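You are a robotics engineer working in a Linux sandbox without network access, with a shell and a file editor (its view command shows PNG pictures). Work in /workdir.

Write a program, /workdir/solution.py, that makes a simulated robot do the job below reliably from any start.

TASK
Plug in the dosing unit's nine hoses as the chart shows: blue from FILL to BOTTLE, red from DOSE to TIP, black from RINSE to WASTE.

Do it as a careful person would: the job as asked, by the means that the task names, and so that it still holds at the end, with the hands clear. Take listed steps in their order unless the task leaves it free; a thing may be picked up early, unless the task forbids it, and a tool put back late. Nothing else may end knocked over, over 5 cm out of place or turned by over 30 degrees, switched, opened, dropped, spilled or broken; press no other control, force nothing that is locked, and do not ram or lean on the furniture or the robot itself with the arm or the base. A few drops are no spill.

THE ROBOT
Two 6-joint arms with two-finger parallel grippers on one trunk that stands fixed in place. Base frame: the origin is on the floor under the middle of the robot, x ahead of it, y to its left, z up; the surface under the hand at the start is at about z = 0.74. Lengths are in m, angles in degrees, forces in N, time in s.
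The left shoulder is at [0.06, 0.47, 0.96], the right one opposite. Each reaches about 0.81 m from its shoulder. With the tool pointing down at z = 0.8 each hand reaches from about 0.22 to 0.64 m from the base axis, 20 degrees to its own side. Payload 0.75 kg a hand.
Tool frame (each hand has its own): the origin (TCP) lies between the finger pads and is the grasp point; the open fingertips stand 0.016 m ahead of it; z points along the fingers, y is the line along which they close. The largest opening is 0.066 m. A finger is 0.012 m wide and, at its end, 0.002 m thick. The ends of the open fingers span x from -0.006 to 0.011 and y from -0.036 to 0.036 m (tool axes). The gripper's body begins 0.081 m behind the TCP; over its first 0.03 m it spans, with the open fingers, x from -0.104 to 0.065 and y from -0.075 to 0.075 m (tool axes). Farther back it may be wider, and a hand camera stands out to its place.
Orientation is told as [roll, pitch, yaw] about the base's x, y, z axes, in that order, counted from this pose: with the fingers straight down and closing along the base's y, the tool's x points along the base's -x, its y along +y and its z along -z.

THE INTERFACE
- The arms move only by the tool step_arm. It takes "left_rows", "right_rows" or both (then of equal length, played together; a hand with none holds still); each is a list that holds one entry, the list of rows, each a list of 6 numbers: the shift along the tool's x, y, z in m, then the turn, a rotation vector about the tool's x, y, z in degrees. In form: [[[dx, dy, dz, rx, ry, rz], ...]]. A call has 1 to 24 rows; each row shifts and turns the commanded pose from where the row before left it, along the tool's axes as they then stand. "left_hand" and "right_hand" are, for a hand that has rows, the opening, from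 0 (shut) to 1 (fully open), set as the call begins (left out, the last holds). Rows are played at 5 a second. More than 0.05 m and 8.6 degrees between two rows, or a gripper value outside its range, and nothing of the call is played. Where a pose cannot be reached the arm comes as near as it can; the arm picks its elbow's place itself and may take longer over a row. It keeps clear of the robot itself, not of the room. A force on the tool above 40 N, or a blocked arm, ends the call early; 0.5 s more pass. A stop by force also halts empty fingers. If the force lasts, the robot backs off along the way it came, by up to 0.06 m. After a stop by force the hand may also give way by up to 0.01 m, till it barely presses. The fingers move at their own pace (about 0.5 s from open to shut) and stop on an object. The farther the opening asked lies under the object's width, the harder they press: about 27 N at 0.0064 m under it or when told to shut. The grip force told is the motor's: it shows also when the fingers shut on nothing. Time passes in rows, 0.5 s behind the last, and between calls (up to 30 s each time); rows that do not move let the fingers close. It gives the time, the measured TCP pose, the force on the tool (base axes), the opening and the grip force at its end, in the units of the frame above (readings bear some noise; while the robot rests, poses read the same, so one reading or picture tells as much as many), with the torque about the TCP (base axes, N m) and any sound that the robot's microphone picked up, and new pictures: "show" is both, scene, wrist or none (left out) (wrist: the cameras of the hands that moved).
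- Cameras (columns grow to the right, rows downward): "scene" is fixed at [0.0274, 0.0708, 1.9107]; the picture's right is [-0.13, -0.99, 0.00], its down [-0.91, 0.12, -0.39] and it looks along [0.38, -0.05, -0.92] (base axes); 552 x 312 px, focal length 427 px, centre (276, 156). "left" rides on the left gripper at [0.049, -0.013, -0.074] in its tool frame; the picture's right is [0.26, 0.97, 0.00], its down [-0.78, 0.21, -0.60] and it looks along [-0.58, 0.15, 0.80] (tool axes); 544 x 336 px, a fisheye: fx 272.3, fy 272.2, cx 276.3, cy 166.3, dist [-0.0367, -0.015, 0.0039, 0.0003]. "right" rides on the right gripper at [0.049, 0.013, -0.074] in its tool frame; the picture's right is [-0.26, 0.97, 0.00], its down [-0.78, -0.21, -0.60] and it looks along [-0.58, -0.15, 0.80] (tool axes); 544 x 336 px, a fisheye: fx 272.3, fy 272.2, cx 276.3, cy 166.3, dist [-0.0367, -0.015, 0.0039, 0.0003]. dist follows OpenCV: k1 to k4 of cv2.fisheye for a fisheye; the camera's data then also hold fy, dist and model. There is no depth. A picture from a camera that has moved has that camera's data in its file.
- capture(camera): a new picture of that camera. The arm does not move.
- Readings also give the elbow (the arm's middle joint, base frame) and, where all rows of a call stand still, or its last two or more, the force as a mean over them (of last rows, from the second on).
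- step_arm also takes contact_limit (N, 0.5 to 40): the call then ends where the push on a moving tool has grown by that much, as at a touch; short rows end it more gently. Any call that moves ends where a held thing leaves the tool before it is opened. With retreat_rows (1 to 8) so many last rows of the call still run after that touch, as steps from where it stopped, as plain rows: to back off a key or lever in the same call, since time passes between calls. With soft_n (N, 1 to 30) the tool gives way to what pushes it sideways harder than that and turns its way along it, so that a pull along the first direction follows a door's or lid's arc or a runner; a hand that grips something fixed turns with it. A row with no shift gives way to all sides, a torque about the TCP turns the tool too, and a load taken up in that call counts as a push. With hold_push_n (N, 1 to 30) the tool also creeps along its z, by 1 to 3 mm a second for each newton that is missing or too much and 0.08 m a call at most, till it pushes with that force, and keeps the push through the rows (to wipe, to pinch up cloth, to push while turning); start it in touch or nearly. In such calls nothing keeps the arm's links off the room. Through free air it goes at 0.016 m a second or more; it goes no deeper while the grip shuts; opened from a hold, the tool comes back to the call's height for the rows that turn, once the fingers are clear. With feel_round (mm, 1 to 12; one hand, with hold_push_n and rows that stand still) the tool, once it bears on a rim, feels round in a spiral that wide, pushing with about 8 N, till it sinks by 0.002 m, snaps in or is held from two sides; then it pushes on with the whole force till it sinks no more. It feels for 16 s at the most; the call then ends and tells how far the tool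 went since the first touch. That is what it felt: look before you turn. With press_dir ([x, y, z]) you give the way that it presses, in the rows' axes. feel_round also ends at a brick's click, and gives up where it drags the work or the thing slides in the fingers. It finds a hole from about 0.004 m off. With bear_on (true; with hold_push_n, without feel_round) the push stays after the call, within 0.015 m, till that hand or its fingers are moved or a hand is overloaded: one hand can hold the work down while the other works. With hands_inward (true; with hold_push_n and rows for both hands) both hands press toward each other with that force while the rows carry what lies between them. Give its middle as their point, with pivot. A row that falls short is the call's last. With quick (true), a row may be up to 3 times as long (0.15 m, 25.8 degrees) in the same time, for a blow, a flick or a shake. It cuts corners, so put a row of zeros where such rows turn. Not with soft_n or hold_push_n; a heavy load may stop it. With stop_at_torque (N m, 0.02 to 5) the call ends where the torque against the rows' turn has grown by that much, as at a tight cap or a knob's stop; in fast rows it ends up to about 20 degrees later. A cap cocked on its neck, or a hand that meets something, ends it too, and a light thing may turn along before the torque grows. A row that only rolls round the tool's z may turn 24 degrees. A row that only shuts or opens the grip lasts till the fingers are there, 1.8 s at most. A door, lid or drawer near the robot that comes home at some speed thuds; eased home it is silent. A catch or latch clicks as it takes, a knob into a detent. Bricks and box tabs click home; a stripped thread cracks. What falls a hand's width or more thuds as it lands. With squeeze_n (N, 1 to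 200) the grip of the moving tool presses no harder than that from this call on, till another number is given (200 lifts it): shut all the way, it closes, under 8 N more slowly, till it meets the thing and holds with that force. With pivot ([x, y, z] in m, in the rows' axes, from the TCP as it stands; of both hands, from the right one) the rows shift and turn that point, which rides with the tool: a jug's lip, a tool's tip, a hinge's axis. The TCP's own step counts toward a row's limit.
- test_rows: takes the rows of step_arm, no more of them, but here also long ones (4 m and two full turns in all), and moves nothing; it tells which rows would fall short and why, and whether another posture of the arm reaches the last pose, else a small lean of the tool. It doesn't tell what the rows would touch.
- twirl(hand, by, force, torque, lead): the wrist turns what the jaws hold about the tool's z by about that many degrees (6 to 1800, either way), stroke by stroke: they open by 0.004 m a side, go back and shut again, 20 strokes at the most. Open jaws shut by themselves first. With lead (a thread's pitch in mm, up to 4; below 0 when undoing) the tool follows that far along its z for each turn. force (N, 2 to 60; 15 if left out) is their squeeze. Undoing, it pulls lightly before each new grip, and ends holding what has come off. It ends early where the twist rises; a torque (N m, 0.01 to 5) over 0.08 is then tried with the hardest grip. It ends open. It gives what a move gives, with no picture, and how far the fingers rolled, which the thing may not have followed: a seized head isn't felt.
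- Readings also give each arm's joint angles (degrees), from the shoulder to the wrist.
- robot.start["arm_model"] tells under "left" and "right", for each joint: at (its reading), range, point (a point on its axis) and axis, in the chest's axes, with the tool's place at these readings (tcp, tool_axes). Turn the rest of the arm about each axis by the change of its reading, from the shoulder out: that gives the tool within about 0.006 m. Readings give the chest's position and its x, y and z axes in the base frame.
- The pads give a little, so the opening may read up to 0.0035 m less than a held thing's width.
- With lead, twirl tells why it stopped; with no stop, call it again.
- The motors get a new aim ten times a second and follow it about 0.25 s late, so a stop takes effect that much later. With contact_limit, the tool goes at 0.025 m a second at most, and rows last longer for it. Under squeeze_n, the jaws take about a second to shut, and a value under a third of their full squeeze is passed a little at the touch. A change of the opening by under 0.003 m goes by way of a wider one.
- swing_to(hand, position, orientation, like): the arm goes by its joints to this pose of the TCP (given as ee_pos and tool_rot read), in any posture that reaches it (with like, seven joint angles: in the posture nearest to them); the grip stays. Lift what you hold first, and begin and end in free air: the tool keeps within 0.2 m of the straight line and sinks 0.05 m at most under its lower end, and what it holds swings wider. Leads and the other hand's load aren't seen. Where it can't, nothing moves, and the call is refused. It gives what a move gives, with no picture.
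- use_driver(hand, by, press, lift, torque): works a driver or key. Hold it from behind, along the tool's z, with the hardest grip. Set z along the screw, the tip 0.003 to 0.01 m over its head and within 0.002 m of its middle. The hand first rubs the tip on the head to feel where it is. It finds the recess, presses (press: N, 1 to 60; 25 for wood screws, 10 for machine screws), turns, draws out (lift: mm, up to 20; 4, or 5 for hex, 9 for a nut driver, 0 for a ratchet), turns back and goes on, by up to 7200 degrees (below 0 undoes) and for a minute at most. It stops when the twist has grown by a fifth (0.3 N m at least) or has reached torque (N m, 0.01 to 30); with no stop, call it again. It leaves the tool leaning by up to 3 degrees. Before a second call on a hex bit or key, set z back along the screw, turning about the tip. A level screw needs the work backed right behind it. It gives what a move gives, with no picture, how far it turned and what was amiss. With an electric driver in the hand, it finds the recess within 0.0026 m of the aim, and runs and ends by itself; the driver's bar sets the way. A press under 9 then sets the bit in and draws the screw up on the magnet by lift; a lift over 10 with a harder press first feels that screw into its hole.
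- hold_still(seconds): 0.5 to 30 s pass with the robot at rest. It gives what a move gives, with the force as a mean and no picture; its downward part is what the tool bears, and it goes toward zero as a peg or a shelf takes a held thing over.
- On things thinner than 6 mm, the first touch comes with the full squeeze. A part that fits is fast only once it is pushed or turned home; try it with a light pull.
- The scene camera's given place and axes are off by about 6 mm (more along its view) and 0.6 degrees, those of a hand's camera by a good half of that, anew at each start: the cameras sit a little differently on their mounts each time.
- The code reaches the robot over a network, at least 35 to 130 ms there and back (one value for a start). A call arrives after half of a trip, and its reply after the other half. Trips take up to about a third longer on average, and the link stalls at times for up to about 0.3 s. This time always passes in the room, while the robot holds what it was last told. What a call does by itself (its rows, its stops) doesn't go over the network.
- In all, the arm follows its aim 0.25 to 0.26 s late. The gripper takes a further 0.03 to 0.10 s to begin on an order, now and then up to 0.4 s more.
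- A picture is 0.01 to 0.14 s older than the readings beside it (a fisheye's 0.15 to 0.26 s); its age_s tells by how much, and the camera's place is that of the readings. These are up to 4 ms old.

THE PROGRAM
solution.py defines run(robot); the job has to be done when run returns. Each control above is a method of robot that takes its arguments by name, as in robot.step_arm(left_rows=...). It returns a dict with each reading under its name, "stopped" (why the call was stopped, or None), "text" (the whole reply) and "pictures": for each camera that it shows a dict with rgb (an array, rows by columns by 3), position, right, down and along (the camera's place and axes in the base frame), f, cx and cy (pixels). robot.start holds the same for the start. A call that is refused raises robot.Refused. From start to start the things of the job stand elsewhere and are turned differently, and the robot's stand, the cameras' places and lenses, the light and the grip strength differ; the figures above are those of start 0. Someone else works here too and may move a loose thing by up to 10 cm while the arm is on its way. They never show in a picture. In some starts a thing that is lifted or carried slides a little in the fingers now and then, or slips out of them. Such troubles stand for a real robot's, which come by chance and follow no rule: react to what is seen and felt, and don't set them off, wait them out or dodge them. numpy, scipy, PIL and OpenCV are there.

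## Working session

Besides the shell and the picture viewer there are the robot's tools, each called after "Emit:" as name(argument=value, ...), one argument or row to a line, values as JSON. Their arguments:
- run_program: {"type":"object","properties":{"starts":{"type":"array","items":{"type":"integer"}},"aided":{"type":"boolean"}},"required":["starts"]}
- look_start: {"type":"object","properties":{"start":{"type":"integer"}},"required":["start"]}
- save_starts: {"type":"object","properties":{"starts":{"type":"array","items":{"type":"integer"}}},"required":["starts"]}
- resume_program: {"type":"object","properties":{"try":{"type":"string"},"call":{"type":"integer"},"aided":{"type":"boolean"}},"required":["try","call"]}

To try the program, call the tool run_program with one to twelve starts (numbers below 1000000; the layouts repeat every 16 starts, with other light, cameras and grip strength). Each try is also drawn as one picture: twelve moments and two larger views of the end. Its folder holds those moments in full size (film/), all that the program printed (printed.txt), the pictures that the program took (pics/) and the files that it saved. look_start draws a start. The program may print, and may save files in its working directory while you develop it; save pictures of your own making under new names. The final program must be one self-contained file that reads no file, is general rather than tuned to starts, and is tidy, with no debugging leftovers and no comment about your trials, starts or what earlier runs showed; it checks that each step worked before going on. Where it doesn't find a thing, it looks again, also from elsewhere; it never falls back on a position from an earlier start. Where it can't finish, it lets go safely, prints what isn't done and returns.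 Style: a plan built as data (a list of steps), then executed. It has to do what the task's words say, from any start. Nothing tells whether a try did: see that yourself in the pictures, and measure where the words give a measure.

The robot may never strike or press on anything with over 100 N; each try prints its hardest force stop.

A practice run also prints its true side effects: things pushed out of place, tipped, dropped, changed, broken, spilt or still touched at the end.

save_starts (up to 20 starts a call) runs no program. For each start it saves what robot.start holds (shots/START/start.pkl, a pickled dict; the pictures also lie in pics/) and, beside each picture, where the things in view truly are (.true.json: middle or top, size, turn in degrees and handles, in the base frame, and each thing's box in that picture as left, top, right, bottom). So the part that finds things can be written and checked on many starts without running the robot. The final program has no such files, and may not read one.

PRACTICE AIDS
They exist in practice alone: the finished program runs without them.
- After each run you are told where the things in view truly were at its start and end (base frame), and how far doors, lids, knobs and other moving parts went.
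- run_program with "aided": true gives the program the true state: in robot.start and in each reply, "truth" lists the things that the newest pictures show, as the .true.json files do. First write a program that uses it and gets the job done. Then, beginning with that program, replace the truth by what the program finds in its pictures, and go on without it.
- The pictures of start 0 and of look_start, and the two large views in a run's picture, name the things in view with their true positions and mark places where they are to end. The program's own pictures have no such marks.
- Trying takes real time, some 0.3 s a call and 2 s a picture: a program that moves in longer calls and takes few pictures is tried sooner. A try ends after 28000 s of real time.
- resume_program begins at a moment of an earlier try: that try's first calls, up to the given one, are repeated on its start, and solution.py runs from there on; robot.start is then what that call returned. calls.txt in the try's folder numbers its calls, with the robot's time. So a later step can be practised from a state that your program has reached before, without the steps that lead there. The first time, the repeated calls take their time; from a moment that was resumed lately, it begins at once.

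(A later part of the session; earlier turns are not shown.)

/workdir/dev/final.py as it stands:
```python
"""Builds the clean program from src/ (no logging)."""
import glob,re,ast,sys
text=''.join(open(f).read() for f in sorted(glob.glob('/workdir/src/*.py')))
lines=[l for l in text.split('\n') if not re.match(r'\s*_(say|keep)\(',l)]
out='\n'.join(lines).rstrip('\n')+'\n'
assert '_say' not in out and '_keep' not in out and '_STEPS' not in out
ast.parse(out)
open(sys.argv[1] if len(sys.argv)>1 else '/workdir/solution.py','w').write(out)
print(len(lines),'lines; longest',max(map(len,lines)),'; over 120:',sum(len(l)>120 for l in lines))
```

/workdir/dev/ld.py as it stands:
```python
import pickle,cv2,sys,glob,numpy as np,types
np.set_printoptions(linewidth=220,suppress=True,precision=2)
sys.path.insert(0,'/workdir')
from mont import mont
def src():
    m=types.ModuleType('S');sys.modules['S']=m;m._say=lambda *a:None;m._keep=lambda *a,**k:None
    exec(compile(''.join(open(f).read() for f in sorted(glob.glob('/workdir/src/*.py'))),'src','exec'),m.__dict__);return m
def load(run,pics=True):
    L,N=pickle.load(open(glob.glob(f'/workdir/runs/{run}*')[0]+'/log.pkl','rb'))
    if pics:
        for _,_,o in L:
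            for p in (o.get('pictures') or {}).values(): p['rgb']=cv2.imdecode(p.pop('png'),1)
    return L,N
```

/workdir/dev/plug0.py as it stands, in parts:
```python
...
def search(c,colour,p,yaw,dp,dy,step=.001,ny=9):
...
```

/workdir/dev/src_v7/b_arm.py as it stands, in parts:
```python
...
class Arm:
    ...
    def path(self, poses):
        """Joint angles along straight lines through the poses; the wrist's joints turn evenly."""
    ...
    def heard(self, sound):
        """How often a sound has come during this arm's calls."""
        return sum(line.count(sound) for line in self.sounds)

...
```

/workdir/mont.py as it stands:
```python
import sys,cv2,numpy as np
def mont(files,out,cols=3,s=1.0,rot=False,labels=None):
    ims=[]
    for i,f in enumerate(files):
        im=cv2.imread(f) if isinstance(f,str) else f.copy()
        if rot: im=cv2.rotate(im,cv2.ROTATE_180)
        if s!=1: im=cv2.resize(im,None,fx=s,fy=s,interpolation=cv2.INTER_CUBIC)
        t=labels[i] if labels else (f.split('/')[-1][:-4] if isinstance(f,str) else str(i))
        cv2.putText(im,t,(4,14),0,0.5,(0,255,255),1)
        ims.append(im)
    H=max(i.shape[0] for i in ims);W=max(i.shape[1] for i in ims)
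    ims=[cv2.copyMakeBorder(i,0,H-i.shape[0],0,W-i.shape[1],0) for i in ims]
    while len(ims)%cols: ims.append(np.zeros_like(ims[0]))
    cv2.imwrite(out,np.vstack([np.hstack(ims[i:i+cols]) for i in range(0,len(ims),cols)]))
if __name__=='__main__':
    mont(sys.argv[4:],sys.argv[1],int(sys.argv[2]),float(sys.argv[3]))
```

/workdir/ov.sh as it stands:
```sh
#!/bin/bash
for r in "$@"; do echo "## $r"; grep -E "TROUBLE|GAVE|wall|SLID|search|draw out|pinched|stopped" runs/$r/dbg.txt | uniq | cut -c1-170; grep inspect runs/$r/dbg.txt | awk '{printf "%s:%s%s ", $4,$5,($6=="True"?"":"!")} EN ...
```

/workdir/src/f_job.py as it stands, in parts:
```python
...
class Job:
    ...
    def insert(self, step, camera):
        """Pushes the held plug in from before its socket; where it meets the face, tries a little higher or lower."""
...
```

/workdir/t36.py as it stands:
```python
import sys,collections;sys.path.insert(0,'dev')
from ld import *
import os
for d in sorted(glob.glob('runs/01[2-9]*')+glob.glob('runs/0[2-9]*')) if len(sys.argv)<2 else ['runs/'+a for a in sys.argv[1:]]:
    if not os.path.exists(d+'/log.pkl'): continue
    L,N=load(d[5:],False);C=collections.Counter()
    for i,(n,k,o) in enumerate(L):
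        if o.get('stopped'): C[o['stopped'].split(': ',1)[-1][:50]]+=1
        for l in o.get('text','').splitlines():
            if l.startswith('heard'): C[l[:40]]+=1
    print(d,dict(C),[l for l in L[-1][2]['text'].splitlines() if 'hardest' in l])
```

Emit:
run_program(
  starts=[1000,2017,3010,4003,5012,6005,7015,8009,9002,10011,11004,12013],
)

```text
start 1000: the program ran to its end; ended at 1028 s after 648 calls; force stops 0; side effects: none; picture: runs/029_start1000/film.png
truly, at the start (base frame, m): blue hose middle [0.486, 0.143, 0.743]; blue hose plug middle [0.371, 0.107, 0.746], turned -177.0 degrees; blue hose plug middle [0.601, 0.178, 0.746], turned -144.0 degrees; blue hose middle [0.467, -0.274, 0.743]; blue hose plug middle [0.351, -0.244, 0.746], turned 151.0 degrees; blue hose plug middle [0.584, -0.305, 0.746], turned -176.0 degrees; blue hose middle [0.496, 0.334, 0.743]; blue hose plug middle [0.376, 0.344, 0.746], turned 161.0 degrees; blue hose plug middle [0.615, 0.324, 0.746], turned -166.0 degrees; red hose middle [0.49, -0.406, 0.745]; red hose plug middle [0.381, -0.359, 0.747], turned 149.0 degrees; red hose plug middle [0.608, -0.423, 0.746], turned 108.0 degrees; red hose middle [0.423, 0.278, 0.743]; red hose plug middle [0.303, 0.275, 0.746], turned 175.0 degrees; red hose plug middle [0.543, 0.282, 0.746], turned -168.0 degrees; red hose middle [0.496, -0.342, 0.743]
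truly, at the end (base frame, m): blue hose middle [0.38, 0.071, 0.795]; blue hose plug middle [0.468, 0.075, 0.831], turned 93.0 degrees; blue hose plug middle [0.413, 0.041, 0.775], turned 86.0 degrees; blue hose middle [0.381, -0.196, 0.804]; blue hose plug middle [0.413, -0.225, 0.775], turned -124.0 degrees; blue hose plug middle [0.468, -0.157, 0.831], turned 87.0 degrees; blue hose middle [0.381, -0.029, 0.795]; blue hose plug middle [0.468, -0.041, 0.831], turned 94.0 degrees; blue hose plug middle [0.413, -0.041, 0.776], turned -71.0 degrees; red hose middle [0.382, -0.207, 0.803]; red hose plug middle [0.413, -0.191, 0.776], turned -110.0 degrees; red hose plug middle [0.468, -0.191, 0.831], turned 56.0 degrees; red hose middle [0.383, 0.071, 0.801]; red hose plug middle [0.468, 0.041, 0.831], turned 92.0 degrees; red hose plug middle [0.413, 0.075, 0.775], turned 14.0 degrees; red hose middle [0.381, -0.104, 0.804]
All nine hoses are plugged in.

start 2017: the program ran to its end; ended at 1115 s after 647 calls; force stops 0; side effects: none; picture: runs/029_start2017/film.png
truly, at the start (base frame, m): blue hose middle [0.352, 0.137, 0.743]; blue hose plug middle [0.233, 0.118, 0.746], turned 174.0 degrees; blue hose plug middle [0.471, 0.155, 0.746], turned -152.0 degrees; blue hose middle [0.495, -0.36, 0.743]; blue hose plug middle [0.378, -0.335, 0.746], turned 153.0 degrees; blue hose plug middle [0.613, -0.386, 0.746], turned -173.0 degrees; blue hose middle [0.49, 0.366, 0.743]; blue hose plug middle [0.371, 0.35, 0.746], turned 173.0 degrees; blue hose plug middle [0.609, 0.382, 0.746], turned -153.0 degrees; red hose middle [0.437, -0.487, 0.743]; red hose plug middle [0.317, -0.489, 0.746], turned 174.0 degrees; red hose plug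 middle [0.557, -0.485, 0.746], turned -168.0 degrees; red hose middle [0.367, 0.28, 0.743]; red hose plug middle [0.247, 0.288, 0.746], turned 170.0 degrees; red hose plug middle [0.487, 0.273, 0.746], turned -173.0 degrees; red hose middle [0.405, -0.303, 0.743]
truly, at the end (base frame, m): blue hose middle [0.38, 0.053, 0.796]; blue hose plug middle [0.468, 0.075, 0.832], turned 91.0 degrees; blue hose plug middle [0.413, 0.041, 0.776], turned 74.0 degrees; blue hose middle [0.382, -0.197, 0.803]; blue hose plug middle [0.413, -0.225, 0.776], turned 100.0 degrees; blue hose plug middle [0.468, -0.157, 0.832], turned 88.0 degrees; blue hose middle [0.384, -0.027, 0.793]; blue hose plug middle [0.413, -0.041, 0.776], turned 96.0 degrees; blue hose plug middle [0.468, -0.041, 0.831], turned -88.0 degrees; red hose middle [0.383, -0.106, 0.804]; red hose plug middle [0.468, -0.075, 0.831], turned -93.0 degrees; red hose plug middle [0.413, -0.109, 0.776], turned -70.0 degrees; red hose middle [0.385, 0.073, 0.8]; red hose plug middle [0.468, 0.041, 0.831], turned 90.0 degrees; red hose plug middle [0.413, 0.075, 0.776], turned 21.0 degrees; red hose middle [0.382, -0.208, 0.802]
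black hose into ACID RINSE: no black plug lies where it can be taken
All nine hoses are plugged in.

start 3010: the program ran to its end; ended at 1165 s after 691 calls; force stops 0; side effects: none; picture: runs/029_start3010/film.png
truly, at the start (base frame, m): blue hose middle [0.376, 0.152, 0.743]; blue hose plug middle [0.255, 0.158, 0.746], turned 162.0 degrees; blue hose plug middle [0.496, 0.145, 0.746], turned -164.0 degrees; blue hose middle [0.456, -0.309, 0.743]; blue hose plug middle [0.34, -0.279, 0.746], turned 151.0 degrees; blue hose plug middle [0.573, -0.339, 0.746], turned -175.0 degrees; blue hose middle [0.451, 0.316, 0.743]; blue hose plug middle [0.332, 0.296, 0.746], turned 6.0 degrees; blue hose plug middle [0.569, 0.334, 0.746], turned -57.0 degrees; red hose middle [0.481, -0.544, 0.743]; red hose plug middle [0.364, -0.516, 0.746], turned 160.0 degrees; red hose plug middle [0.598, -0.572, 0.746], turned 177.0 degrees; red hose middle [0.476, 0.212, 0.746]; red hose plug middle [0.387, 0.291, 0.747], turned 55.0 degrees; red hose plug middle [0.583, 0.161, 0.746], turned -156.0 degrees; red hose middle [0.47, -0.355, 0.743]
truly, at the end (base frame, m): blue hose middle [0.382, -0.029, 0.795]; blue hose plug middle [0.413, -0.041, 0.776], turned 101.0 degrees; blue hose plug middle [0.468, -0.041, 0.832], turned -89.0 degrees; blue hose middle [0.381, -0.196, 0.805]; blue hose plug middle [0.413, -0.225, 0.776], turned 167.0 degrees; blue hose plug middle [0.468, -0.157, 0.832], turned 89.0 degrees; blue hose middle [0.381, 0.07, 0.793]; blue hose plug middle [0.468, 0.075, 0.832], turned 90.0 degrees; blue hose plug middle [0.413, 0.041, 0.776], turned 30.0 degrees; red hose middle [0.381, -0.205, 0.805]; red hose plug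 middle [0.413, -0.191, 0.776], turned -47.0 degrees; red hose plug middle [0.468, -0.191, 0.832], turned 78.0 degrees; red hose middle [0.385, 0.071, 0.798]; red hose plug middle [0.413, 0.075, 0.776], turned -108.0 degrees; red hose plug middle [0.468, 0.041, 0.831], turned -89.0 degrees; red hose middle [0.381, -0.103, 0.803]
red hose into HARDNESS TIP: the plug has shifted in the fingers
All nine hoses are plugged in.

start 4003: the program ran to its end; ended at 1014 s after 643 calls; force stops 0; side effects: none; picture: runs/029_start4003/film.png
truly, at the start (base frame, m): blue hose middle [0.461, 0.146, 0.743]; blue hose plug middle [0.348, 0.106, 0.746], turned -175.0 degrees; blue hose plug middle [0.575, 0.186, 0.746], turned -141.0 degrees; blue hose middle [0.472, -0.357, 0.743]; blue hose plug middle [0.353, -0.345, 0.746], turned 140.0 degrees; blue hose plug middle [0.591, -0.378, 0.746], turned -164.0 degrees; blue hose middle [0.373, 0.296, 0.743]; blue hose plug middle [0.254, 0.283, 0.746], turned 172.0 degrees; blue hose plug middle [0.493, 0.308, 0.746], turned -155.0 degrees; red hose middle [0.408, -0.508, 0.743]; red hose plug middle [0.29, -0.485, 0.746], turned 162.0 degrees; red hose plug middle [0.526, -0.531, 0.746], turned 180.0 degrees; red hose middle [0.348, 0.255, 0.743]; red hose plug middle [0.228, 0.245, 0.746], turned 178.0 degrees; red hose plug middle [0.468, 0.265, 0.746], turned -164.0 degrees; red hose middle [0.404, -0.326, 0.743]
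truly, at the end (base frame, m): blue hose middle [0.381, -0.029, 0.795]; blue hose plug middle [0.413, -0.041, 0.775], turned 105.0 degrees; blue hose plug middle [0.468, -0.041, 0.831], turned -84.0 degrees; blue hose middle [0.381, -0.196, 0.805]; blue hose plug middle [0.413, -0.225, 0.776], turned -5.0 degrees; blue hose plug middle [0.468, -0.157, 0.832], turned 88.0 degrees; blue hose middle [0.38, 0.069, 0.793]; blue hose plug middle [0.468, 0.075, 0.831], turned 95.0 degrees; blue hose plug middle [0.413, 0.041, 0.775], turned -46.0 degrees; red hose middle [0.382, -0.208, 0.804]; red hose plug middle [0.468, -0.191, 0.832], turned -91.0 degrees; red hose plug middle [0.413, -0.191, 0.775], turned -86.0 degrees; red hose middle [0.383, 0.07, 0.801]; red hose plug middle [0.468, 0.041, 0.831], turned 93.0 degrees; red hose plug middle [0.413, 0.075, 0.775], turned -44.0 degrees; red hose middle [0.381, -0.104, 0.806]
All nine hoses are plugged in.

start 5012: the program ran to its end; ended at 1056 s after 662 calls; force stops 0; side effects: none; picture: runs/029_start5012/film.png
truly, at the start (base frame, m): blue hose middle [0.465, 0.165, 0.743]; blue hose plug middle [0.345, 0.158, 0.746], turned 169.0 degrees; blue hose plug middle [0.585, 0.172, 0.746], turned -157.0 degrees; blue hose middle [0.402, -0.352, 0.743]; blue hose plug middle [0.281, -0.352, 0.746], turned 166.0 degrees; blue hose plug middle [0.522, -0.351, 0.746], turned -161.0 degrees; blue hose middle [0.443, 0.356, 0.743]; blue hose plug middle [0.326, 0.327, 0.746], turned 180.0 degrees; blue hose plug middle [0.559, 0.386, 0.746], turned -147.0 degrees; red hose middle [0.475, -0.486, 0.745]; red hose plug middle [0.359, -0.458, 0.746], turned 179.0 degrees; red hose plug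 middle [0.584, -0.535, 0.746], turned 149.0 degrees; red hose middle [0.432, 0.259, 0.743]; red hose plug middle [0.313, 0.24, 0.746], turned -177.0 degrees; red hose plug middle [0.55, 0.278, 0.746], turned -160.0 degrees; red hose middle [0.52, -0.33, 0.743]
truly, at the end (base frame, m): blue hose middle [0.382, -0.028, 0.794]; blue hose plug middle [0.413, -0.041, 0.776], turned 92.0 degrees; blue hose plug middle [0.468, -0.041, 0.831], turned -83.0 degrees; blue hose middle [0.382, -0.196, 0.801]; blue hose plug middle [0.468, -0.157, 0.831], turned -93.0 degrees; blue hose plug middle [0.413, -0.225, 0.775], turned -25.0 degrees; blue hose middle [0.38, 0.071, 0.796]; blue hose plug middle [0.413, 0.041, 0.775], turned 123.0 degrees; blue hose plug middle [0.468, 0.075, 0.831], turned 14.0 degrees; red hose middle [0.382, -0.207, 0.802]; red hose plug middle [0.468, -0.191, 0.832], turned -90.0 degrees; red hose plug middle [0.413, -0.191, 0.776], turned 87.0 degrees; red hose middle [0.383, 0.071, 0.801]; red hose plug middle [0.468, 0.041, 0.832], turned 93.0 degrees; red hose plug middle [0.413, 0.075, 0.775], turned -51.0 degrees; red hose middle [0.382, -0.104, 0.805]
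All nine hoses are plugged in.

start 6005: the program ran to its end; ended at 1030 s after 630 calls; force stops 0; side effects: none; picture: runs/029_start6005/film.png
truly, at the start (base frame, m): blue hose middle [0.44, 0.135, 0.743]; blue hose plug middle [0.325, 0.099, 0.746], turned -177.0 degrees; blue hose plug middle [0.555, 0.17, 0.746], turned -144.0 degrees; blue hose middle [0.474, -0.392, 0.743]; blue hose plug middle [0.364, -0.345, 0.746], turned -174.0 degrees; blue hose plug middle [0.582, -0.445, 0.746], turned -136.0 degrees; blue hose middle [0.425, 0.352, 0.743]; blue hose plug middle [0.307, 0.328, 0.746], turned 177.0 degrees; blue hose plug middle [0.543, 0.375, 0.746], turned -150.0 degrees; red hose middle [0.491, -0.545, 0.743]; red hose plug middle [0.376, -0.509, 0.746], turned 156.0 degrees; red hose plug middle [0.605, -0.582, 0.746], turned 173.0 degrees; red hose middle [0.479, 0.271, 0.743]; red hose plug middle [0.36, 0.252, 0.746], turned -177.0 degrees; red hose plug middle [0.598, 0.29, 0.746], turned -160.0 degrees; red hose middle [0.446, -0.266, 0.743]
truly, at the end (base frame, m): blue hose middle [0.379, 0.068, 0.797]; blue hose plug middle [0.413, 0.041, 0.775], turned 154.0 degrees; blue hose plug middle [0.468, 0.075, 0.832], turned -89.0 degrees; blue hose middle [0.383, -0.198, 0.809]; blue hose plug middle [0.413, -0.225, 0.776], turned -103.0 degrees; blue hose plug middle [0.468, -0.157, 0.832], turned 88.0 degrees; blue hose middle [0.382, -0.029, 0.795]; blue hose plug middle [0.413, -0.041, 0.775], turned 106.0 degrees; blue hose plug middle [0.468, -0.041, 0.832], turned -88.0 degrees; red hose middle [0.38, -0.2, 0.795]; red hose plug middle [0.413, -0.191, 0.775], turned -113.0 degrees; red hose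 plug middle [0.468, -0.191, 0.832], turned 89.0 degrees; red hose middle [0.386, 0.075, 0.814]; red hose plug middle [0.413, 0.075, 0.776], turned 39.0 degrees; red hose plug middle [0.468, 0.041, 0.832], turned -88.0 degrees; red hose middle [0.38, -0.103, 0.805]
All nine hoses are plugged in.

start 7015: the program ran to its end; ended at 1029 s after 633 calls; force stops 0; side effects: none; picture: runs/029_start7015/film.png
truly, at the start (base frame, m): blue hose middle [0.464, 0.227, 0.743]; blue hose plug middle [0.358, 0.17, 0.747], turned -151.0 degrees; blue hose plug middle [0.571, 0.282, 0.746], turned -138.0 degrees; blue hose middle [0.48, -0.303, 0.743]; blue hose plug middle [0.367, -0.262, 0.746], turned 145.0 degrees; blue hose plug middle [0.593, -0.345, 0.746], turned 179.0 degrees; blue hose middle [0.474, 0.335, 0.743]; blue hose plug middle [0.354, 0.327, 0.746], turned 169.0 degrees; blue hose plug middle [0.594, 0.343, 0.746], turned -157.0 degrees; red hose middle [0.491, -0.491, 0.743]; red hose plug middle [0.373, -0.516, 0.746], turned -175.0 degrees; red hose plug middle [0.609, -0.467, 0.746], turned -158.0 degrees; red hose middle [0.446, 0.132, 0.743]; red hose plug middle [0.331, 0.096, 0.746], turned -169.0 degrees; red hose plug middle [0.561, 0.168, 0.746], turned -152.0 degrees; red hose middle [0.41, -0.344, 0.743]
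truly, at the end (base frame, m): blue hose middle [0.382, -0.029, 0.793]; blue hose plug middle [0.468, -0.041, 0.831], turned 91.0 degrees; blue hose plug middle [0.413, -0.041, 0.776], turned -75.0 degrees; blue hose middle [0.382, -0.196, 0.804]; blue hose plug middle [0.468, -0.157, 0.832], turned -90.0 degrees; blue hose plug middle [0.413, -0.225, 0.776], turned -22.0 degrees; blue hose middle [0.38, 0.071, 0.795]; blue hose plug middle [0.413, 0.041, 0.775], turned -119.0 degrees; blue hose plug middle [0.468, 0.075, 0.831], turned -87.0 degrees; red hose middle [0.382, -0.206, 0.804]; red hose plug middle [0.468, -0.191, 0.832], turned -90.0 degrees; red hose plug middle [0.413, -0.191, 0.776], turned -5.0 degrees; red hose middle [0.384, 0.073, 0.803]; red hose plug middle [0.413, 0.075, 0.776], turned 103.0 degrees; red hose plug middle [0.468, 0.041, 0.831], turned -86.0 degrees; red hose middle [0.382, -0.104, 0.804]
All nine hoses are plugged in.

start 8009: the program ran to its end; ended at 1456 s after 748 calls; force stops 0; side effects: none; picture: runs/029_start8009/film.png
truly, at the start (base frame, m): blue hose middle [0.43, 0.101, 0.743]; blue hose plug middle [0.311, 0.081, 0.746], turned 175.0 degrees; blue hose plug middle [0.548, 0.121, 0.746], turned -151.0 degrees; blue hose middle [0.389, -0.411, 0.743]; blue hose plug middle [0.268, -0.417, 0.746], turned 168.0 degrees; blue hose plug middle [0.509, -0.405, 0.746], turned -158.0 degrees; blue hose middle [0.411, 0.28, 0.743]; blue hose plug middle [0.293, 0.307, 0.746], turned 152.0 degrees; blue hose plug middle [0.528, 0.253, 0.746], turned -174.0 degrees; red hose middle [0.406, -0.529, 0.743]; red hose plug middle [0.286, -0.531, 0.746], turned -179.0 degrees; red hose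 plug middle [0.526, -0.526, 0.746], turned -178.0 degrees; red hose middle [0.511, 0.102, 0.743]; red hose plug middle [0.393, 0.078, 0.746], turned -175.0 degrees; red hose plug middle [0.629, 0.125, 0.746], turned -158.0 degrees; red hose middle [0.405, -0.334, 0.743]
truly, at the end (base frame, m): blue hose middle [0.379, 0.021, 0.806]; blue hose plug middle [0.468, 0.025, 0.831], turned 94.0 degrees; blue hose plug middle [0.413, -0.009, 0.776], turned 89.0 degrees; blue hose middle [0.385, -0.252, 0.809]; blue hose plug middle [0.413, -0.275, 0.776], turned 95.0 degrees; blue hose plug middle [0.468, -0.207, 0.832], turned 90.0 degrees; blue hose middle [0.386, -0.077, 0.792]; blue hose plug middle [0.468, -0.092, 0.831], turned 93.0 degrees; blue hose plug middle [0.413, -0.091, 0.776], turned -90.0 degrees; red hose middle [0.384, -0.157, 0.8]; red hose plug middle [0.468, -0.125, 0.831], turned -94.0 degrees; red hose plug middle [0.413, -0.159, 0.776], turned 64.0 degrees; red hose middle [0.383, 0.02, 0.8]; red hose plug middle [0.413, 0.025, 0.775], turned 167.0 degrees; red hose plug middle [0.468, -0.009, 0.832], turned -89.0 degrees; red hose middle [0.381, -0.255, 0.798]
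red hose into ACID TIP: no red plug lies where it can be taken
red hose into ACID TIP: no red plug lies where it can be taken
blue hose into ACID FILL: no blue plug lies where it can be taken
All nine hoses are plugged in.

start 9002: the program ran to its end; ended at 1129 s after 687 calls; force stops 0; side effects: none; picture: runs/029_start9002/film.png
truly, at the start (base frame, m): blue hose middle [0.409, 0.122, 0.743]; blue hose plug middle [0.29, 0.109, 0.746], turned 172.0 degrees; blue hose plug middle [0.529, 0.135, 0.746], turned -155.0 degrees; blue hose middle [0.453, -0.394, 0.743]; blue hose plug middle [0.334, -0.379, 0.746], turned 158.0 degrees; blue hose plug middle [0.572, -0.41, 0.746], turned -168.0 degrees; blue hose middle [0.511, 0.252, 0.743]; blue hose plug middle [0.403, 0.305, 0.746], turned 143.0 degrees; blue hose plug middle [0.624, 0.213, 0.746], turned 141.0 degrees; red hose middle [0.477, -0.536, 0.743]; red hose plug middle [0.357, -0.538, 0.746], turned 175.0 degrees; red hose middle [0.454, 0.173, 0.743]; red hose plug middle [0.334, 0.174, 0.746], turned 173.0 degrees; red hose plug middle [0.575, 0.172, 0.746], turned -170.0 degrees; red hose middle [0.489, -0.29, 0.743]; red hose plug middle [0.371, -0.269, 0.746], turned 164.0 degrees
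truly, at the end (base frame, m): blue hose middle [0.383, -0.028, 0.794]; blue hose plug middle [0.413, -0.041, 0.775], turned 111.0 degrees; blue hose plug middle [0.468, -0.041, 0.832], turned -90.0 degrees; blue hose middle [0.382, -0.196, 0.803]; blue hose plug middle [0.413, -0.225, 0.776], turned 160.0 degrees; blue hose plug middle [0.468, -0.157, 0.832], turned 88.0 degrees; blue hose middle [0.382, 0.069, 0.79]; blue hose plug middle [0.413, 0.041, 0.775], turned 144.0 degrees; blue hose plug middle [0.468, 0.075, 0.831], turned -86.0 degrees; red hose middle [0.381, -0.207, 0.803]; red hose plug middle [0.468, -0.191, 0.832], turned -102.0 degrees; red hose plug middle [0.413, -0.191, 0.776], turned 55.0 degrees; red hose middle [0.388, 0.078, 0.805]; red hose plug middle [0.413, 0.075, 0.776], turned -96.0 degrees; red hose plug middle [0.468, 0.041, 0.831], turned -89.0 degrees; red hose middle [0.381, -0.103, 0.804]
All nine hoses are plugged in.

start 10011: the program ran to its end; ended at 1045 s after 671 calls; force stops 0; side effects: none; picture: runs/029_start10011/film.png
truly, at the start (base frame, m): blue hose middle [0.465, 0.13, 0.743]; blue hose plug middle [0.353, 0.085, 0.746], turned -173.0 degrees; blue hose plug middle [0.576, 0.175, 0.746], turned -139.0 degrees; blue hose middle [0.383, -0.326, 0.745]; blue hose plug middle [0.264, -0.34, 0.746], turned -127.0 degrees; blue hose plug middle [0.496, -0.29, 0.747], turned -154.0 degrees; blue hose middle [0.502, 0.344, 0.743]; blue hose plug middle [0.382, 0.335, 0.746], turned 169.0 degrees; blue hose plug middle [0.622, 0.351, 0.746], turned -157.0 degrees; red hose middle [0.461, -0.486, 0.744]; red hose plug middle [0.341, -0.487, 0.747], turned -179.0 degrees; red hose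 plug middle [0.581, -0.485, 0.746], turned 72.0 degrees; red hose middle [0.351, 0.273, 0.743]; red hose plug middle [0.231, 0.287, 0.746], turned 167.0 degrees; red hose plug middle [0.47, 0.26, 0.746], turned -176.0 degrees; red hose middle [0.477, -0.308, 0.743]
truly, at the end (base frame, m): blue hose middle [0.381, -0.029, 0.796]; blue hose plug middle [0.413, -0.041, 0.776], turned 97.0 degrees; blue hose plug middle [0.468, -0.041, 0.832], turned -84.0 degrees; blue hose middle [0.382, -0.197, 0.803]; blue hose plug middle [0.413, -0.225, 0.776], turned -95.0 degrees; blue hose plug middle [0.468, -0.157, 0.832], turned 89.0 degrees; blue hose middle [0.38, 0.07, 0.796]; blue hose plug middle [0.413, 0.041, 0.775], turned 175.0 degrees; blue hose plug middle [0.468, 0.075, 0.831], turned -16.0 degrees; red hose middle [0.381, -0.104, 0.803]; red hose plug middle [0.468, -0.075, 0.831], turned -118.0 degrees; red hose plug middle [0.413, -0.109, 0.775], turned 48.0 degrees; red hose middle [0.386, 0.076, 0.807]; red hose plug middle [0.413, 0.075, 0.776], turned 48.0 degrees; red hose plug middle [0.468, 0.041, 0.832], turned -88.0 degrees; red hose middle [0.382, -0.207, 0.802]
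All nine hoses are plugged in.

start 11004: the program ran to its end; ended at 1056 s after 656 calls; force stops 0; side effects: none; picture: runs/029_start11004/film.png
truly, at the start (base frame, m): blue hose middle [0.51, 0.188, 0.744]; blue hose plug middle [0.399, 0.141, 0.747], turned -156.0 degrees; blue hose plug middle [0.623, 0.231, 0.746], turned -71.0 degrees; blue hose middle [0.47, -0.384, 0.743]; blue hose plug middle [0.351, -0.367, 0.746], turned 157.0 degrees; blue hose plug middle [0.589, -0.402, 0.746], turned -169.0 degrees; blue hose middle [0.494, 0.275, 0.743]; blue hose plug middle [0.374, 0.271, 0.746], turned 145.0 degrees; blue hose plug middle [0.614, 0.279, 0.746], turned -153.0 degrees; red hose middle [0.381, -0.509, 0.743]; red hose plug middle [0.261, -0.513, 0.746], turned 176.0 degrees; red hose plug middle [0.501, -0.505, 0.746], turned -167.0 degrees; red hose middle [0.426, 0.264, 0.744]; red hose plug middle [0.306, 0.252, 0.746], turned -90.0 degrees; red hose plug middle [0.546, 0.275, 0.75], turned 87.0 degrees; red hose middle [0.415, -0.264, 0.743]
truly, at the end (base frame, m): blue hose middle [0.381, -0.03, 0.796]; blue hose plug middle [0.468, -0.041, 0.832], turned 93.0 degrees; blue hose plug middle [0.413, -0.041, 0.776], turned -85.0 degrees; blue hose middle [0.385, -0.202, 0.813]; blue hose plug middle [0.413, -0.225, 0.776], turned 17.0 degrees; blue hose plug middle [0.468, -0.157, 0.832], turned 88.0 degrees; blue hose middle [0.381, 0.072, 0.796]; blue hose plug middle [0.468, 0.075, 0.832], turned 92.0 degrees; blue hose plug middle [0.413, 0.041, 0.776], turned -66.0 degrees; red hose middle [0.381, -0.103, 0.807]; red hose plug middle [0.468, -0.075, 0.832], turned -90.0 degrees; red hose plug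 middle [0.413, -0.109, 0.775], turned -87.0 degrees; red hose middle [0.385, 0.075, 0.805]; red hose plug middle [0.413, 0.075, 0.775], turned -93.0 degrees; red hose plug middle [0.468, 0.041, 0.831], turned -89.0 degrees; red hose middle [0.38, -0.202, 0.797]
All nine hoses are plugged in.

start 12013: the program ran to its end; ended at 1056 s after 672 calls; force stops 0; side effects: none; picture: runs/029_start12013/film.png
truly, at the start (base frame, m): blue hose middle [0.353, 0.16, 0.743]; blue hose plug middle [0.234, 0.172, 0.746], turned 160.0 degrees; blue hose plug middle [0.473, 0.148, 0.746], turned -166.0 degrees; blue hose middle [0.482, -0.306, 0.743]; blue hose plug middle [0.367, -0.271, 0.746], turned 149.0 degrees; blue hose plug middle [0.597, -0.342, 0.746], turned -178.0 degrees; blue hose middle [0.411, 0.337, 0.743]; blue hose plug middle [0.294, 0.365, 0.746], turned 152.0 degrees; blue hose plug middle [0.527, 0.308, 0.746], turned -175.0 degrees; red hose middle [0.448, -0.535, 0.743]; red hose plug middle [0.34, -0.482, 0.746], turned 147.0 degrees; red hose middle [0.385, 0.292, 0.743]; red hose plug middle [0.267, 0.317, 0.746], turned 162.0 degrees; red hose plug middle [0.503, 0.268, 0.746], turned 179.0 degrees; red hose middle [0.41, -0.32, 0.743]; red hose plug middle [0.294, -0.289, 0.746], turned 159.0 degrees
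truly, at the end (base frame, m): blue hose middle [0.381, 0.07, 0.794]; blue hose plug middle [0.413, 0.041, 0.776], turned -113.0 degrees; blue hose plug middle [0.468, 0.075, 0.832], turned -87.0 degrees; blue hose middle [0.381, -0.196, 0.804]; blue hose plug middle [0.468, -0.157, 0.831], turned -92.0 degrees; blue hose plug middle [0.413, -0.225, 0.776], turned 69.0 degrees; blue hose middle [0.381, -0.03, 0.796]; blue hose plug middle [0.468, -0.041, 0.832], turned 94.0 degrees; blue hose plug middle [0.413, -0.041, 0.776], turned -77.0 degrees; red hose middle [0.382, -0.207, 0.804]; red hose plug middle [0.413, -0.191, 0.775], turned -158.0 degrees; red hose plug middle [0.468, -0.192, 0.832], turned 76.0 degrees; red hose middle [0.384, 0.073, 0.803]; red hose plug middle [0.468, 0.041, 0.832], turned 92.0 degrees; red hose plug middle [0.413, 0.075, 0.776], turned 32.0 degrees; red hose middle [0.382, -0.105, 0.802]
All nine hoses are plugged in.
```

```bash
cd /workdir && R=$(ls runs | grep ^029_); ./ov.sh $R 2>&1 | grep -v SLID | cut -c1-200 | awk '/search$/ {n++; next} {if(n) print "  (" n " searches)"; n=0; print}'; python3 t36.py $R 2>&1 | cut -c1-220; grep -h alone runs/029_*/dbg.txt | awk '{print $NF}' | sort -n | uniq -c
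```

```text
## 029_start1000
  (5 searches)
[648 1027.7] wall 1762.84 cpu 49.03
0:0.42 1:0.39 2:0.37 9:0.31 10:0.38 11:0.51 3:0.2 4:0.46 5:0.29 12:0.2 13:0.2 14:0.56 6:0.49 7:0.25 8:0.2 15:0.3 16:0.24 17:0.55 
## 029_start10011
  (4 searches)
[671 1044.9] wall 1711.79 cpu 46.33
0:0.4 1:0.21 2:0.42 9:0.19 10:0.37 11:0.63 3:0.31 4:0.49 5:0.21 12:0.27 13:0.21 14:0.55 6:0.46 7:0.24 8:0.26 15:0.23 16:0.27 17:0.58 
## 029_start11004
  (8 searches)
[656 1055.7] wall 1842.45 cpu 51.62
0:0.33 1:0.24 2:0.41 9:0.21 10:0.16 11:0.48 3:0.35 4:0.45 5:0.33 12:0.26 13:0.31 14:0.51 6:0.4 7:0.23 8:0.18 15:0.23 16:0.16 17:0.58 
## 029_start12013
  (3 searches)
[672 1056.3] wall 1750.45 cpu 48.83
0:0.31 1:0.19 2:0.41 9:0.24 10:0.34 11:0.59 3:0.31 4:0.44 5:0.19 12:0.24 13:0.25 14:0.6 6:0.42 7:0.27 8:0.03 15:0.23 16:0.26 17:0.55 
## 029_start2017
  (19 searches)
[549 969.2] TROUBLE no black plug lies where it can be taken
[647 1115.3] wall 1994.91 cpu 65.91
0:0.24 1:0.13 2:0.45 9:0.17 10:0.22 11:0.48 3:0.21 4:0.43 5:0.13 12:0.13 13:0.33 14:0.57 6:0.47 7:0.41 8:0.2 15:0.32 16:0.17 17:0.54 
## 029_start3010
  (2 searches)
[288 508.4] TROUBLE the plug has shifted in the fingers
  (5 searches)
[691 1165.3] wall 1964.62 cpu 55.26
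0:0.39 1:0.23 2:0.46 9:0.29 10:0.24 11:0.5 3:0.37 4:0.42 5:0.16 12:0.29 13:0.24 14:0.57 6:0.45 7:0.24 8:0.27 15:0.21 16:0.18 17:0.52 
## 029_start4003
  (4 searches)
[643 1013.8] wall 1740.25 cpu 45.3
0:0.45 1:0.15 2:0.41 9:0.23 10:0.37 11:0.58 3:0.13 4:0.46 5:0.02 12:0.21 13:0.3 14:0.57 6:0.43 7:0.29 8:0.14 15:0.3 16:0.23 17:0.6 
## 029_start5012
  (4 searches)
[662 1055.9] wall 1815.12 cpu 45.87
0:0.42 1:0.16 2:0.41 9:0.19 10:0.4 11:0.59 3:0.39 4:0.44 5:0.11 12:0.26 13:0.28 14:0.63 6:0.42 7:0.18 8:0.21 15:0.25 16:0.27 17:0.62 
## 029_start6005
  (4 searches)
[630 1029.9] wall 1822.73 cpu 44.81
0:0.33 1:0.2 2:0.45 9:0.24 10:0.35 11:0.62 3:0.27 4:0.42 5:0.2 12:0.25 13:0.17 14:0.58 6:0.5 7:0.23 8:0.17 15:0.22 16:0.23 17:0.59 
## 029_start7015
  (4 searches)
[633 1029.2] wall 1780.41 cpu 46.48
0:0.32 1:0.16 2:0.4 9:0.25 10:0.4 11:0.56 3:0.18 4:0.5 5:0.13 12:0.12 13:0.33 14:0.53 6:0.42 7:0.29 8:0.2 15:0.27 16:0.35 17:0.6 
## 029_start8009
  (25 searches)
[450 829.3] TROUBLE no red plug lies where it can be taken
  (10 searches)
[549 1036.0] TROUBLE no red plug lies where it can be taken
[551 1046.5] draw out [-35.3  201.83 -16.73] 11.57 [ 0.25  0.05 -0.97] [-43.52 306.53  -8.73] -136.0
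[562 1059.4]   pinched 13.0
  (15 searches)
[677 1349.0] TROUBLE no blue plug lies where it can be taken
[748 1456.0] wall 2221.44 cpu 105.57
0:0.34 1:0.31 2:0.42 9:0.25 10:0.39 11:0.61 3:0.15 4:0.46 5:0.34 12:0.25 13:0.25 14:0.45 6:0.42 7:0.36 8:0.19 15:0.24 16:0.37 17:0.49 
## 029_start9002
  (12 searches)
[687 1129.3] wall 1827.55 cpu 55.5
0:0.35 1:0.18 2:0.45 9:0.23 10:0.11 11:0.59 3:0.15 4:0.44 5:0.02 12:0.14 13:0.14 14:0.58 6:0.44 7:0.16 8:0.28 15:0.24 16:0.13 17:0.57 
runs/029_start1000 {'heard: snap': 18} []
runs/029_start10011 {'heard: snap': 18, 'heard: thud': 1} []
runs/029_start11004 {'heard: snap': 18} []
runs/029_start12013 {'heard: snap': 18} []
runs/029_start2017 {'heard: snap': 18} []
runs/029_start3010 {'heard: snap': 18} []
runs/029_start4003 {'heard: snap': 18} []
runs/029_start5012 {'heard: snap': 18} []
runs/029_start6005 {'heard: snap': 18, 'heard: thud': 1} []
runs/029_start7015 {'heard: snap': 18} []
runs/029_start8009 {'heard: snap': 18, 'heard: thud': 1} []
runs/029_start9002 {'heard: snap': 18, 'heard: thud': 1} []
    288 0
```

```bash
cd /workdir && cat > t63.py <<'EOF'
"""When thuds were heard."""
import sys,re;sys.path.insert(0,'dev')
from ld import *
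for run in sys.argv[1:]:
    L,N=load(run+'/' if False else run,False) if False else pickle.load(open(f'runs/{run}/log.pkl','rb'))
    dbg=open(f'runs/{run}/dbg.txt').read().split('\n')
    for c,(n,k,o) in enumerate(L):
        if 'thud' in (o.get('text') or ''):
            step=[l for l in dbg if '=====' in l and int(l[1:].split()[0])<c][-1]
            last=[l for l in dbg if l.startswith('[') and int(l[1:].split()[0])<c][-1]
            side=[s for s in ('left','right') if s+'_rows' in k][0]
            print(run,c,step,'|',last[:40],'|',L[c-1][2].get(side+'_ee_pos'),o[side+'_ee_pos'],o[side+'_finger_gap'],[i for i in range(c-12,c+6) if L[i][2].get('pictures')])
EOF
python3 t63.py $(ls runs | grep -E "^02[379]_") | cut -c1-260; grep -B8 -A14 "shifted in" runs/029_start3010/dbg.txt | grep -v touch | cut -c1-170
```

```text
027_start78 521 [509 867.3] ===== black hose into ACID WASTE left | [520 892.2] landing 1.26 56.0 [-149.15   | [0.309, 0.1408, 0.786] [0.3819, 0.1578, 1.0324] 0.013 [509, 511, 512, 520, 523, 524]
029_start10011 533 [520 825.5] ===== black hose into ACID WASTE left | [532 848.0] landing 2.08 96.0 [-53.32 24 | [0.312, 0.2251, 0.7895] [0.3887, 0.2313, 1.0077] 0.0131 [522, 523, 532, 536, 537]
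029_start6005 472 [459 758.1] ===== blue hose into ACID BOTTLE left | [471 780.7] landing 2.15 68.0 [-119.71   | [0.3253, 0.1044, 0.7875] [0.4039, 0.1367, 1.0345] 0.013 [461, 462, 471, 475, 476]
029_start8009 510 [496 896.7] ===== black hose into ACID WASTE left | [509 921.2] landing 0.87 56.0 [-149.15   | [0.3303, 0.128, 0.7943] [0.4051, 0.148, 1.0338] 0.013 [498, 499, 509, 512, 513]
029_start9002 558 [546 875.2] ===== black hose into ACID WASTE left | [557 896.7] landing 2.24 100.0 [-45.69 2 | [0.3225, 0.2272, 0.7877] [0.3934, 0.2525, 0.9937] 0.013 [548, 549, 557, 561, 562]
[286 504.5]   down -2.25 [-4.38 -2.63  0.  ] [-2.7  0.2 -1.7]
[288 508.4]   held [-9.14  0.02 11.76] off [ 3.    0.02  3.02 -1.47 -3.76 -0.13] scores 0.02 0.17 SLID 12.9
[288 508.4] TROUBLE the plug has shifted in the fingers
[295 526.3] hover [ -63.49 -430.58  -28.  ] 175.95 pitch 0.0 cost 4.11 gap 32.0 away 0
[297 534.8] search
[299 544.6] hover [ -61.89 -430.95  -28.  ] 175.44 pitch 0.79 cost 4.24 gap 32.0 away 0
[302 557.7]   relocate [-0.82  0.6  -0.  ] [-1.26  1.84 -0.54] 0.55
[310 564.8]   down -2.24 [-2.84  0.32  0.  ] [-4.4  0.5  2.5]
[312 568.9]   held [-8.35 -0.15 15.23] off [ 5.46 -0.15 -0.15  3.39 -3.73 -0.09] scores 0.35 0.42 SLID 13.2
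[312 568.9] landing 1.05 60.0 [-139.61 -277.37  -28.  ] [1.51 1.33 1.17 1.05 1.06 1.32 1.95 2.83 3.98 4.48 4.09 3.08 2.13 1.63]
[316 583.6]   alone blue 0
```

```bash
cd /workdir && cat > t64.py <<'EOF'
import sys;sys.path.insert(0,'dev')
from ld import *
ims=[];lab=[]
for a in sys.argv[3:]:
    run,*cs=a.split(':')
    L,N=pickle.load(open(f'runs/{run}/log.pkl','rb'))
    for c in cs:
        for k,p in L[int(c)][2]['pictures'].items():
            ims.append(np.uint8(255*(cv2.imdecode(p['png'],1)[...,::-1]/255.)**.8));lab.append(run+' '+c)
mont(ims,'v/a.png',int(sys.argv[1]),float(sys.argv[2]),labels=lab)
EOF
python3 t64.py 3 0.85 029_start10011:522:523:532 029_start6005:461:462:471 029_start8009:498:499:509 029_start9002:548:549:557
```

```text
(no output)
```

View /workdir/v/a.png

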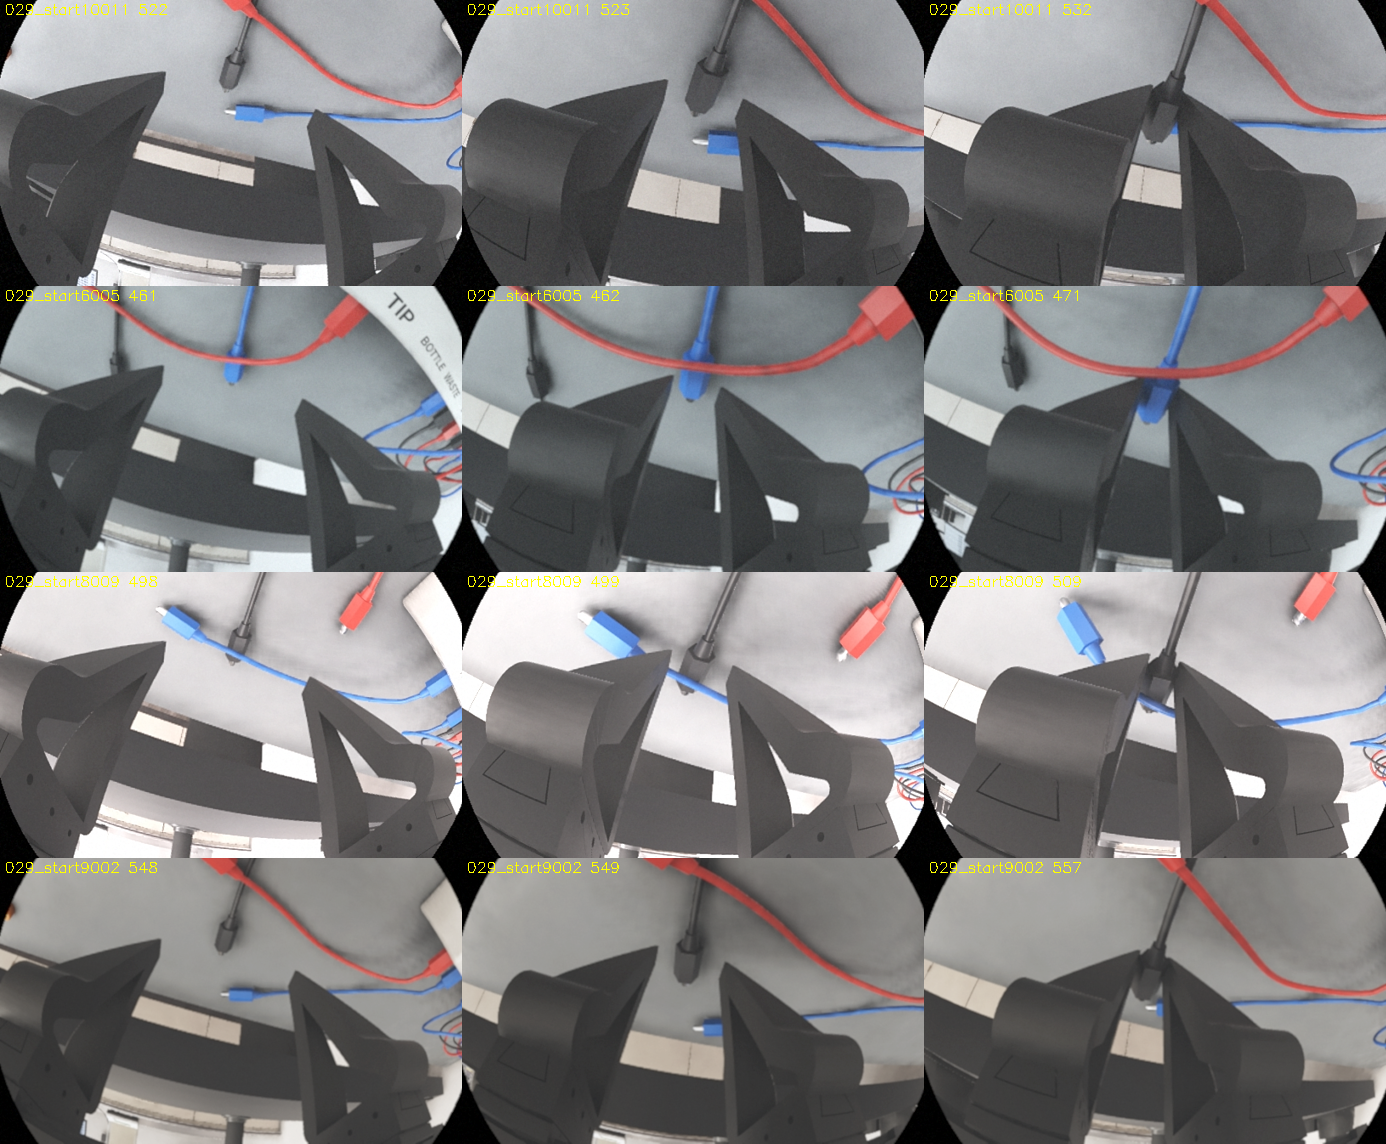

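```bash
cd /workdir && python3 dev/final.py && python3 - <<'EOF'
import ast,re,tokenize,io
s=open('/workdir/solution.py').read()
t=ast.parse(s)
# unused locals
for f in ast.walk(t):
    if isinstance(f,ast.FunctionDef):
        st={n.id for n in ast.walk(f) if isinstance(n,ast.Name) and isinstance(n.ctx,ast.Store)}|{a.arg for a in f.args.args}
        ld={n.id for n in ast.walk(f) if isinstance(n,ast.Name) and isinstance(n.ctx,ast.Load)}
        u=st-ld-{'_','self'}
        if u: print('unused in',f.name,u)
# attributes that are set and never read, methods never used
st={n.attr for n in ast.walk(t) if isinstance(n,ast.Attribute) and isinstance(n.ctx,ast.Store)}
ld={n.attr for n in ast.walk(t) if isinstance(n,ast.Attribute) and isinstance(n.ctx,ast.Load)}
names={n.id for n in ast.walk(t) if isinstance(n,ast.Name) and isinstance(n.ctx,ast.Load)}
print('attrs',st-ld)
print('defs',[f.name for f in ast.walk(t) if isinstance(f,ast.FunctionDef) and f.name not in ld|names and not f.name.startswith('__')])
print('globals',{n.id for a in t.body if isinstance(a,ast.Assign) for n in ast.walk(a) if isinstance(n,ast.Name) and isinstance(n.ctx,ast.Store)}-names)
print([l for l in s.split('\n') if re.search(r'open\(|pickle|import os|truth|imwrite|TODO|debug',l)])
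for tok in tokenize.generate_tokens(io.StringIO(s).readline):
    if tok.type==tokenize.COMMENT: print(tok.start[0],tok.string)
EOF
grep -n "print(" solution.py; tail -75 solution.py
```

```text
1821 lines; longest 120 ; over 120: 0
unused in calibrate {'arm'}
attrs set()
defs ['run']
globals set()
[]
23 # The unit's frame: origin at the middle lower socket, x into the face, y to the left, z up.
24 # Sockets 0 to 8 are the lower ones from left to right, 9 to 17 the upper ones.
31 # Boxes as lowest and highest corner: housing, modules, cylinders, and the chart on its stand.
50 # ---------------------------------------------------------------- geometry
222 # ---------------------------------------------------------------- the arms
228 # Averaging a path over one swing of a hanging hose (in rows) leaves the hose at rest.
253 # How far the aim must lead each joint while it turns down (row 0) and up (row 1).
427 # ---------------------------------------------------------------- calibration
429 # Straight pieces of the open fingers' outline as the right camera sees it (tool frame, mm).
604 # ---------------------------------------------------------------- plugs and hoses
606 # A plug's frame: origin in the middle of its hexagonal body, x toward the metal nose, z up.
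609 # Heights of a plug that lies on the table, and on the ledge between the rows of sockets.
613 # Kinds of edges: the outline across and along the plug, that of the nose, and inner edges across and along.
816 # The unit counts as dark, so that the shadow at its foot is not taken for a hose.
946 # ---------------------------------------------------------------- the hands at the unit
948 # A finger from tip to root: least and most x, how far it stands outside the gap, and z.
1129 # ---------------------------------------------------------------- the job
1131 # Where on the table the unit is searched for.
1133 # Poses of the right hand before the unit (place; yaw, tilt and roll in degrees) to sight the rings from.
1139 # Ways to take a plug, the best first: cost, twist, lean and roll of the hand in degrees.
1225 # ------------------------------------------------------------ getting ready
1315 # ------------------------------------------------------------ picking up
1353 # A loose hose near the front of the unit goes first, as it would be in the way later.
1507 # ------------------------------------------------------------ carrying
1569 # ------------------------------------------------------------ plugging in
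1624 # Where the nose met the face tells how far along the line of sight it was misjudged.
1752 # ------------------------------------------------------------ the whole
1782:                print(f"{step}: {trouble}")
1787:                print(f"{step}: {trouble}")
1816:        print(f"Stopped: {trouble}")
1820:    print("Not done: " + (", ".join(left) or "all hoses") if left or not steps else "All nine hoses are plugged in.")
            with suppress(Trouble):
                step.hand.relax()
                if self.holds(step.hand):
                    self.put_down(step)
        self.let_go(step)

    # ------------------------------------------------------------ the whole

    def employ(self, hand):
        """Only one hand at a time is over the table's middle."""
        if self.busy not in (None, hand):
            self.busy.park()
        self.busy = hand

    def inspect(self):
        """Looks at each module and strikes the sockets that show no plug off the list."""
        for module, hand in zip(range(len(MODULES)), (0, 0, 1)):
            hand, middle = self.hands[hand], (SOCKETS[3 * module + 1] + SOCKETS[3 * module + 10]) / 2
            self.employ(hand)
            pose = hand.view(middle, 0.17, -hand.sign * 10 * DEG, (12, 20, 5))
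            if pose is None:
                continue
            camera = hand.travel(pose, look=True)
            for k in range(len(SOCKETS)):
                match = ring_match(camera, grid(SOCKETS[k], Y, Z, 0.013, 0.013, 0.0005), 0.0005, k > 8).max()
                if match > 0.8 and k in self.seated:
                    self.bench.expect(self.seated.pop(k), SOCKETS[k])

    def attempt(self, step, last_resort):
        self.employ(step.hand)
        action = self.connect
        for _ in range(ATTEMPTS + last_resort):
            try:
                action(step)
                action = self.connect
            except Missing as trouble:
                print(f"{step}: {trouble}")
                if not last_resort or action == self.draw_out:
                    return
                action = self.draw_out
            except Trouble as trouble:
                print(f"{step}: {trouble}")
                self.recover(step)
                action = self.connect
            finally:
                step.hand.fix = np.eye(4)
            if step.socket in self.seated:
                return

    def execute(self, steps):
        """Works through the steps. One that fails gets another turn after the others of its row of sockets."""
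        self.partners = {a: b for step in steps for a, b in ((step.socket, step.partner), (step.partner, step.socket))}
        rows = [list(row) for _, row in groupby(steps, key=lambda step: (step.socket // 3, step.hand))]
        for _ in range(ROUNDS):
            for row in rows:
                for last_resort, step in product((False, True), row):
                    if step.socket not in self.seated and (step.partner in self.seated or not step.upper):
                        self.attempt(step, last_resort)
            self.inspect()
            if len(self.seated) == len(steps):
                return


def run(robot):
    job, steps = Job(robot), []
    try:
        job.prepare()
        steps = job.plan()
        job.execute(steps)
    except Trouble as trouble:
        print(f"Stopped: {trouble}")
    with suppress(Trouble):
        job.employ(None)
    left = [str(step) for step in steps if step.socket not in job.seated]
    print("Not done: " + (", ".join(left) or "all hoses") if left or not steps else "All nine hoses are plugged in.")
```

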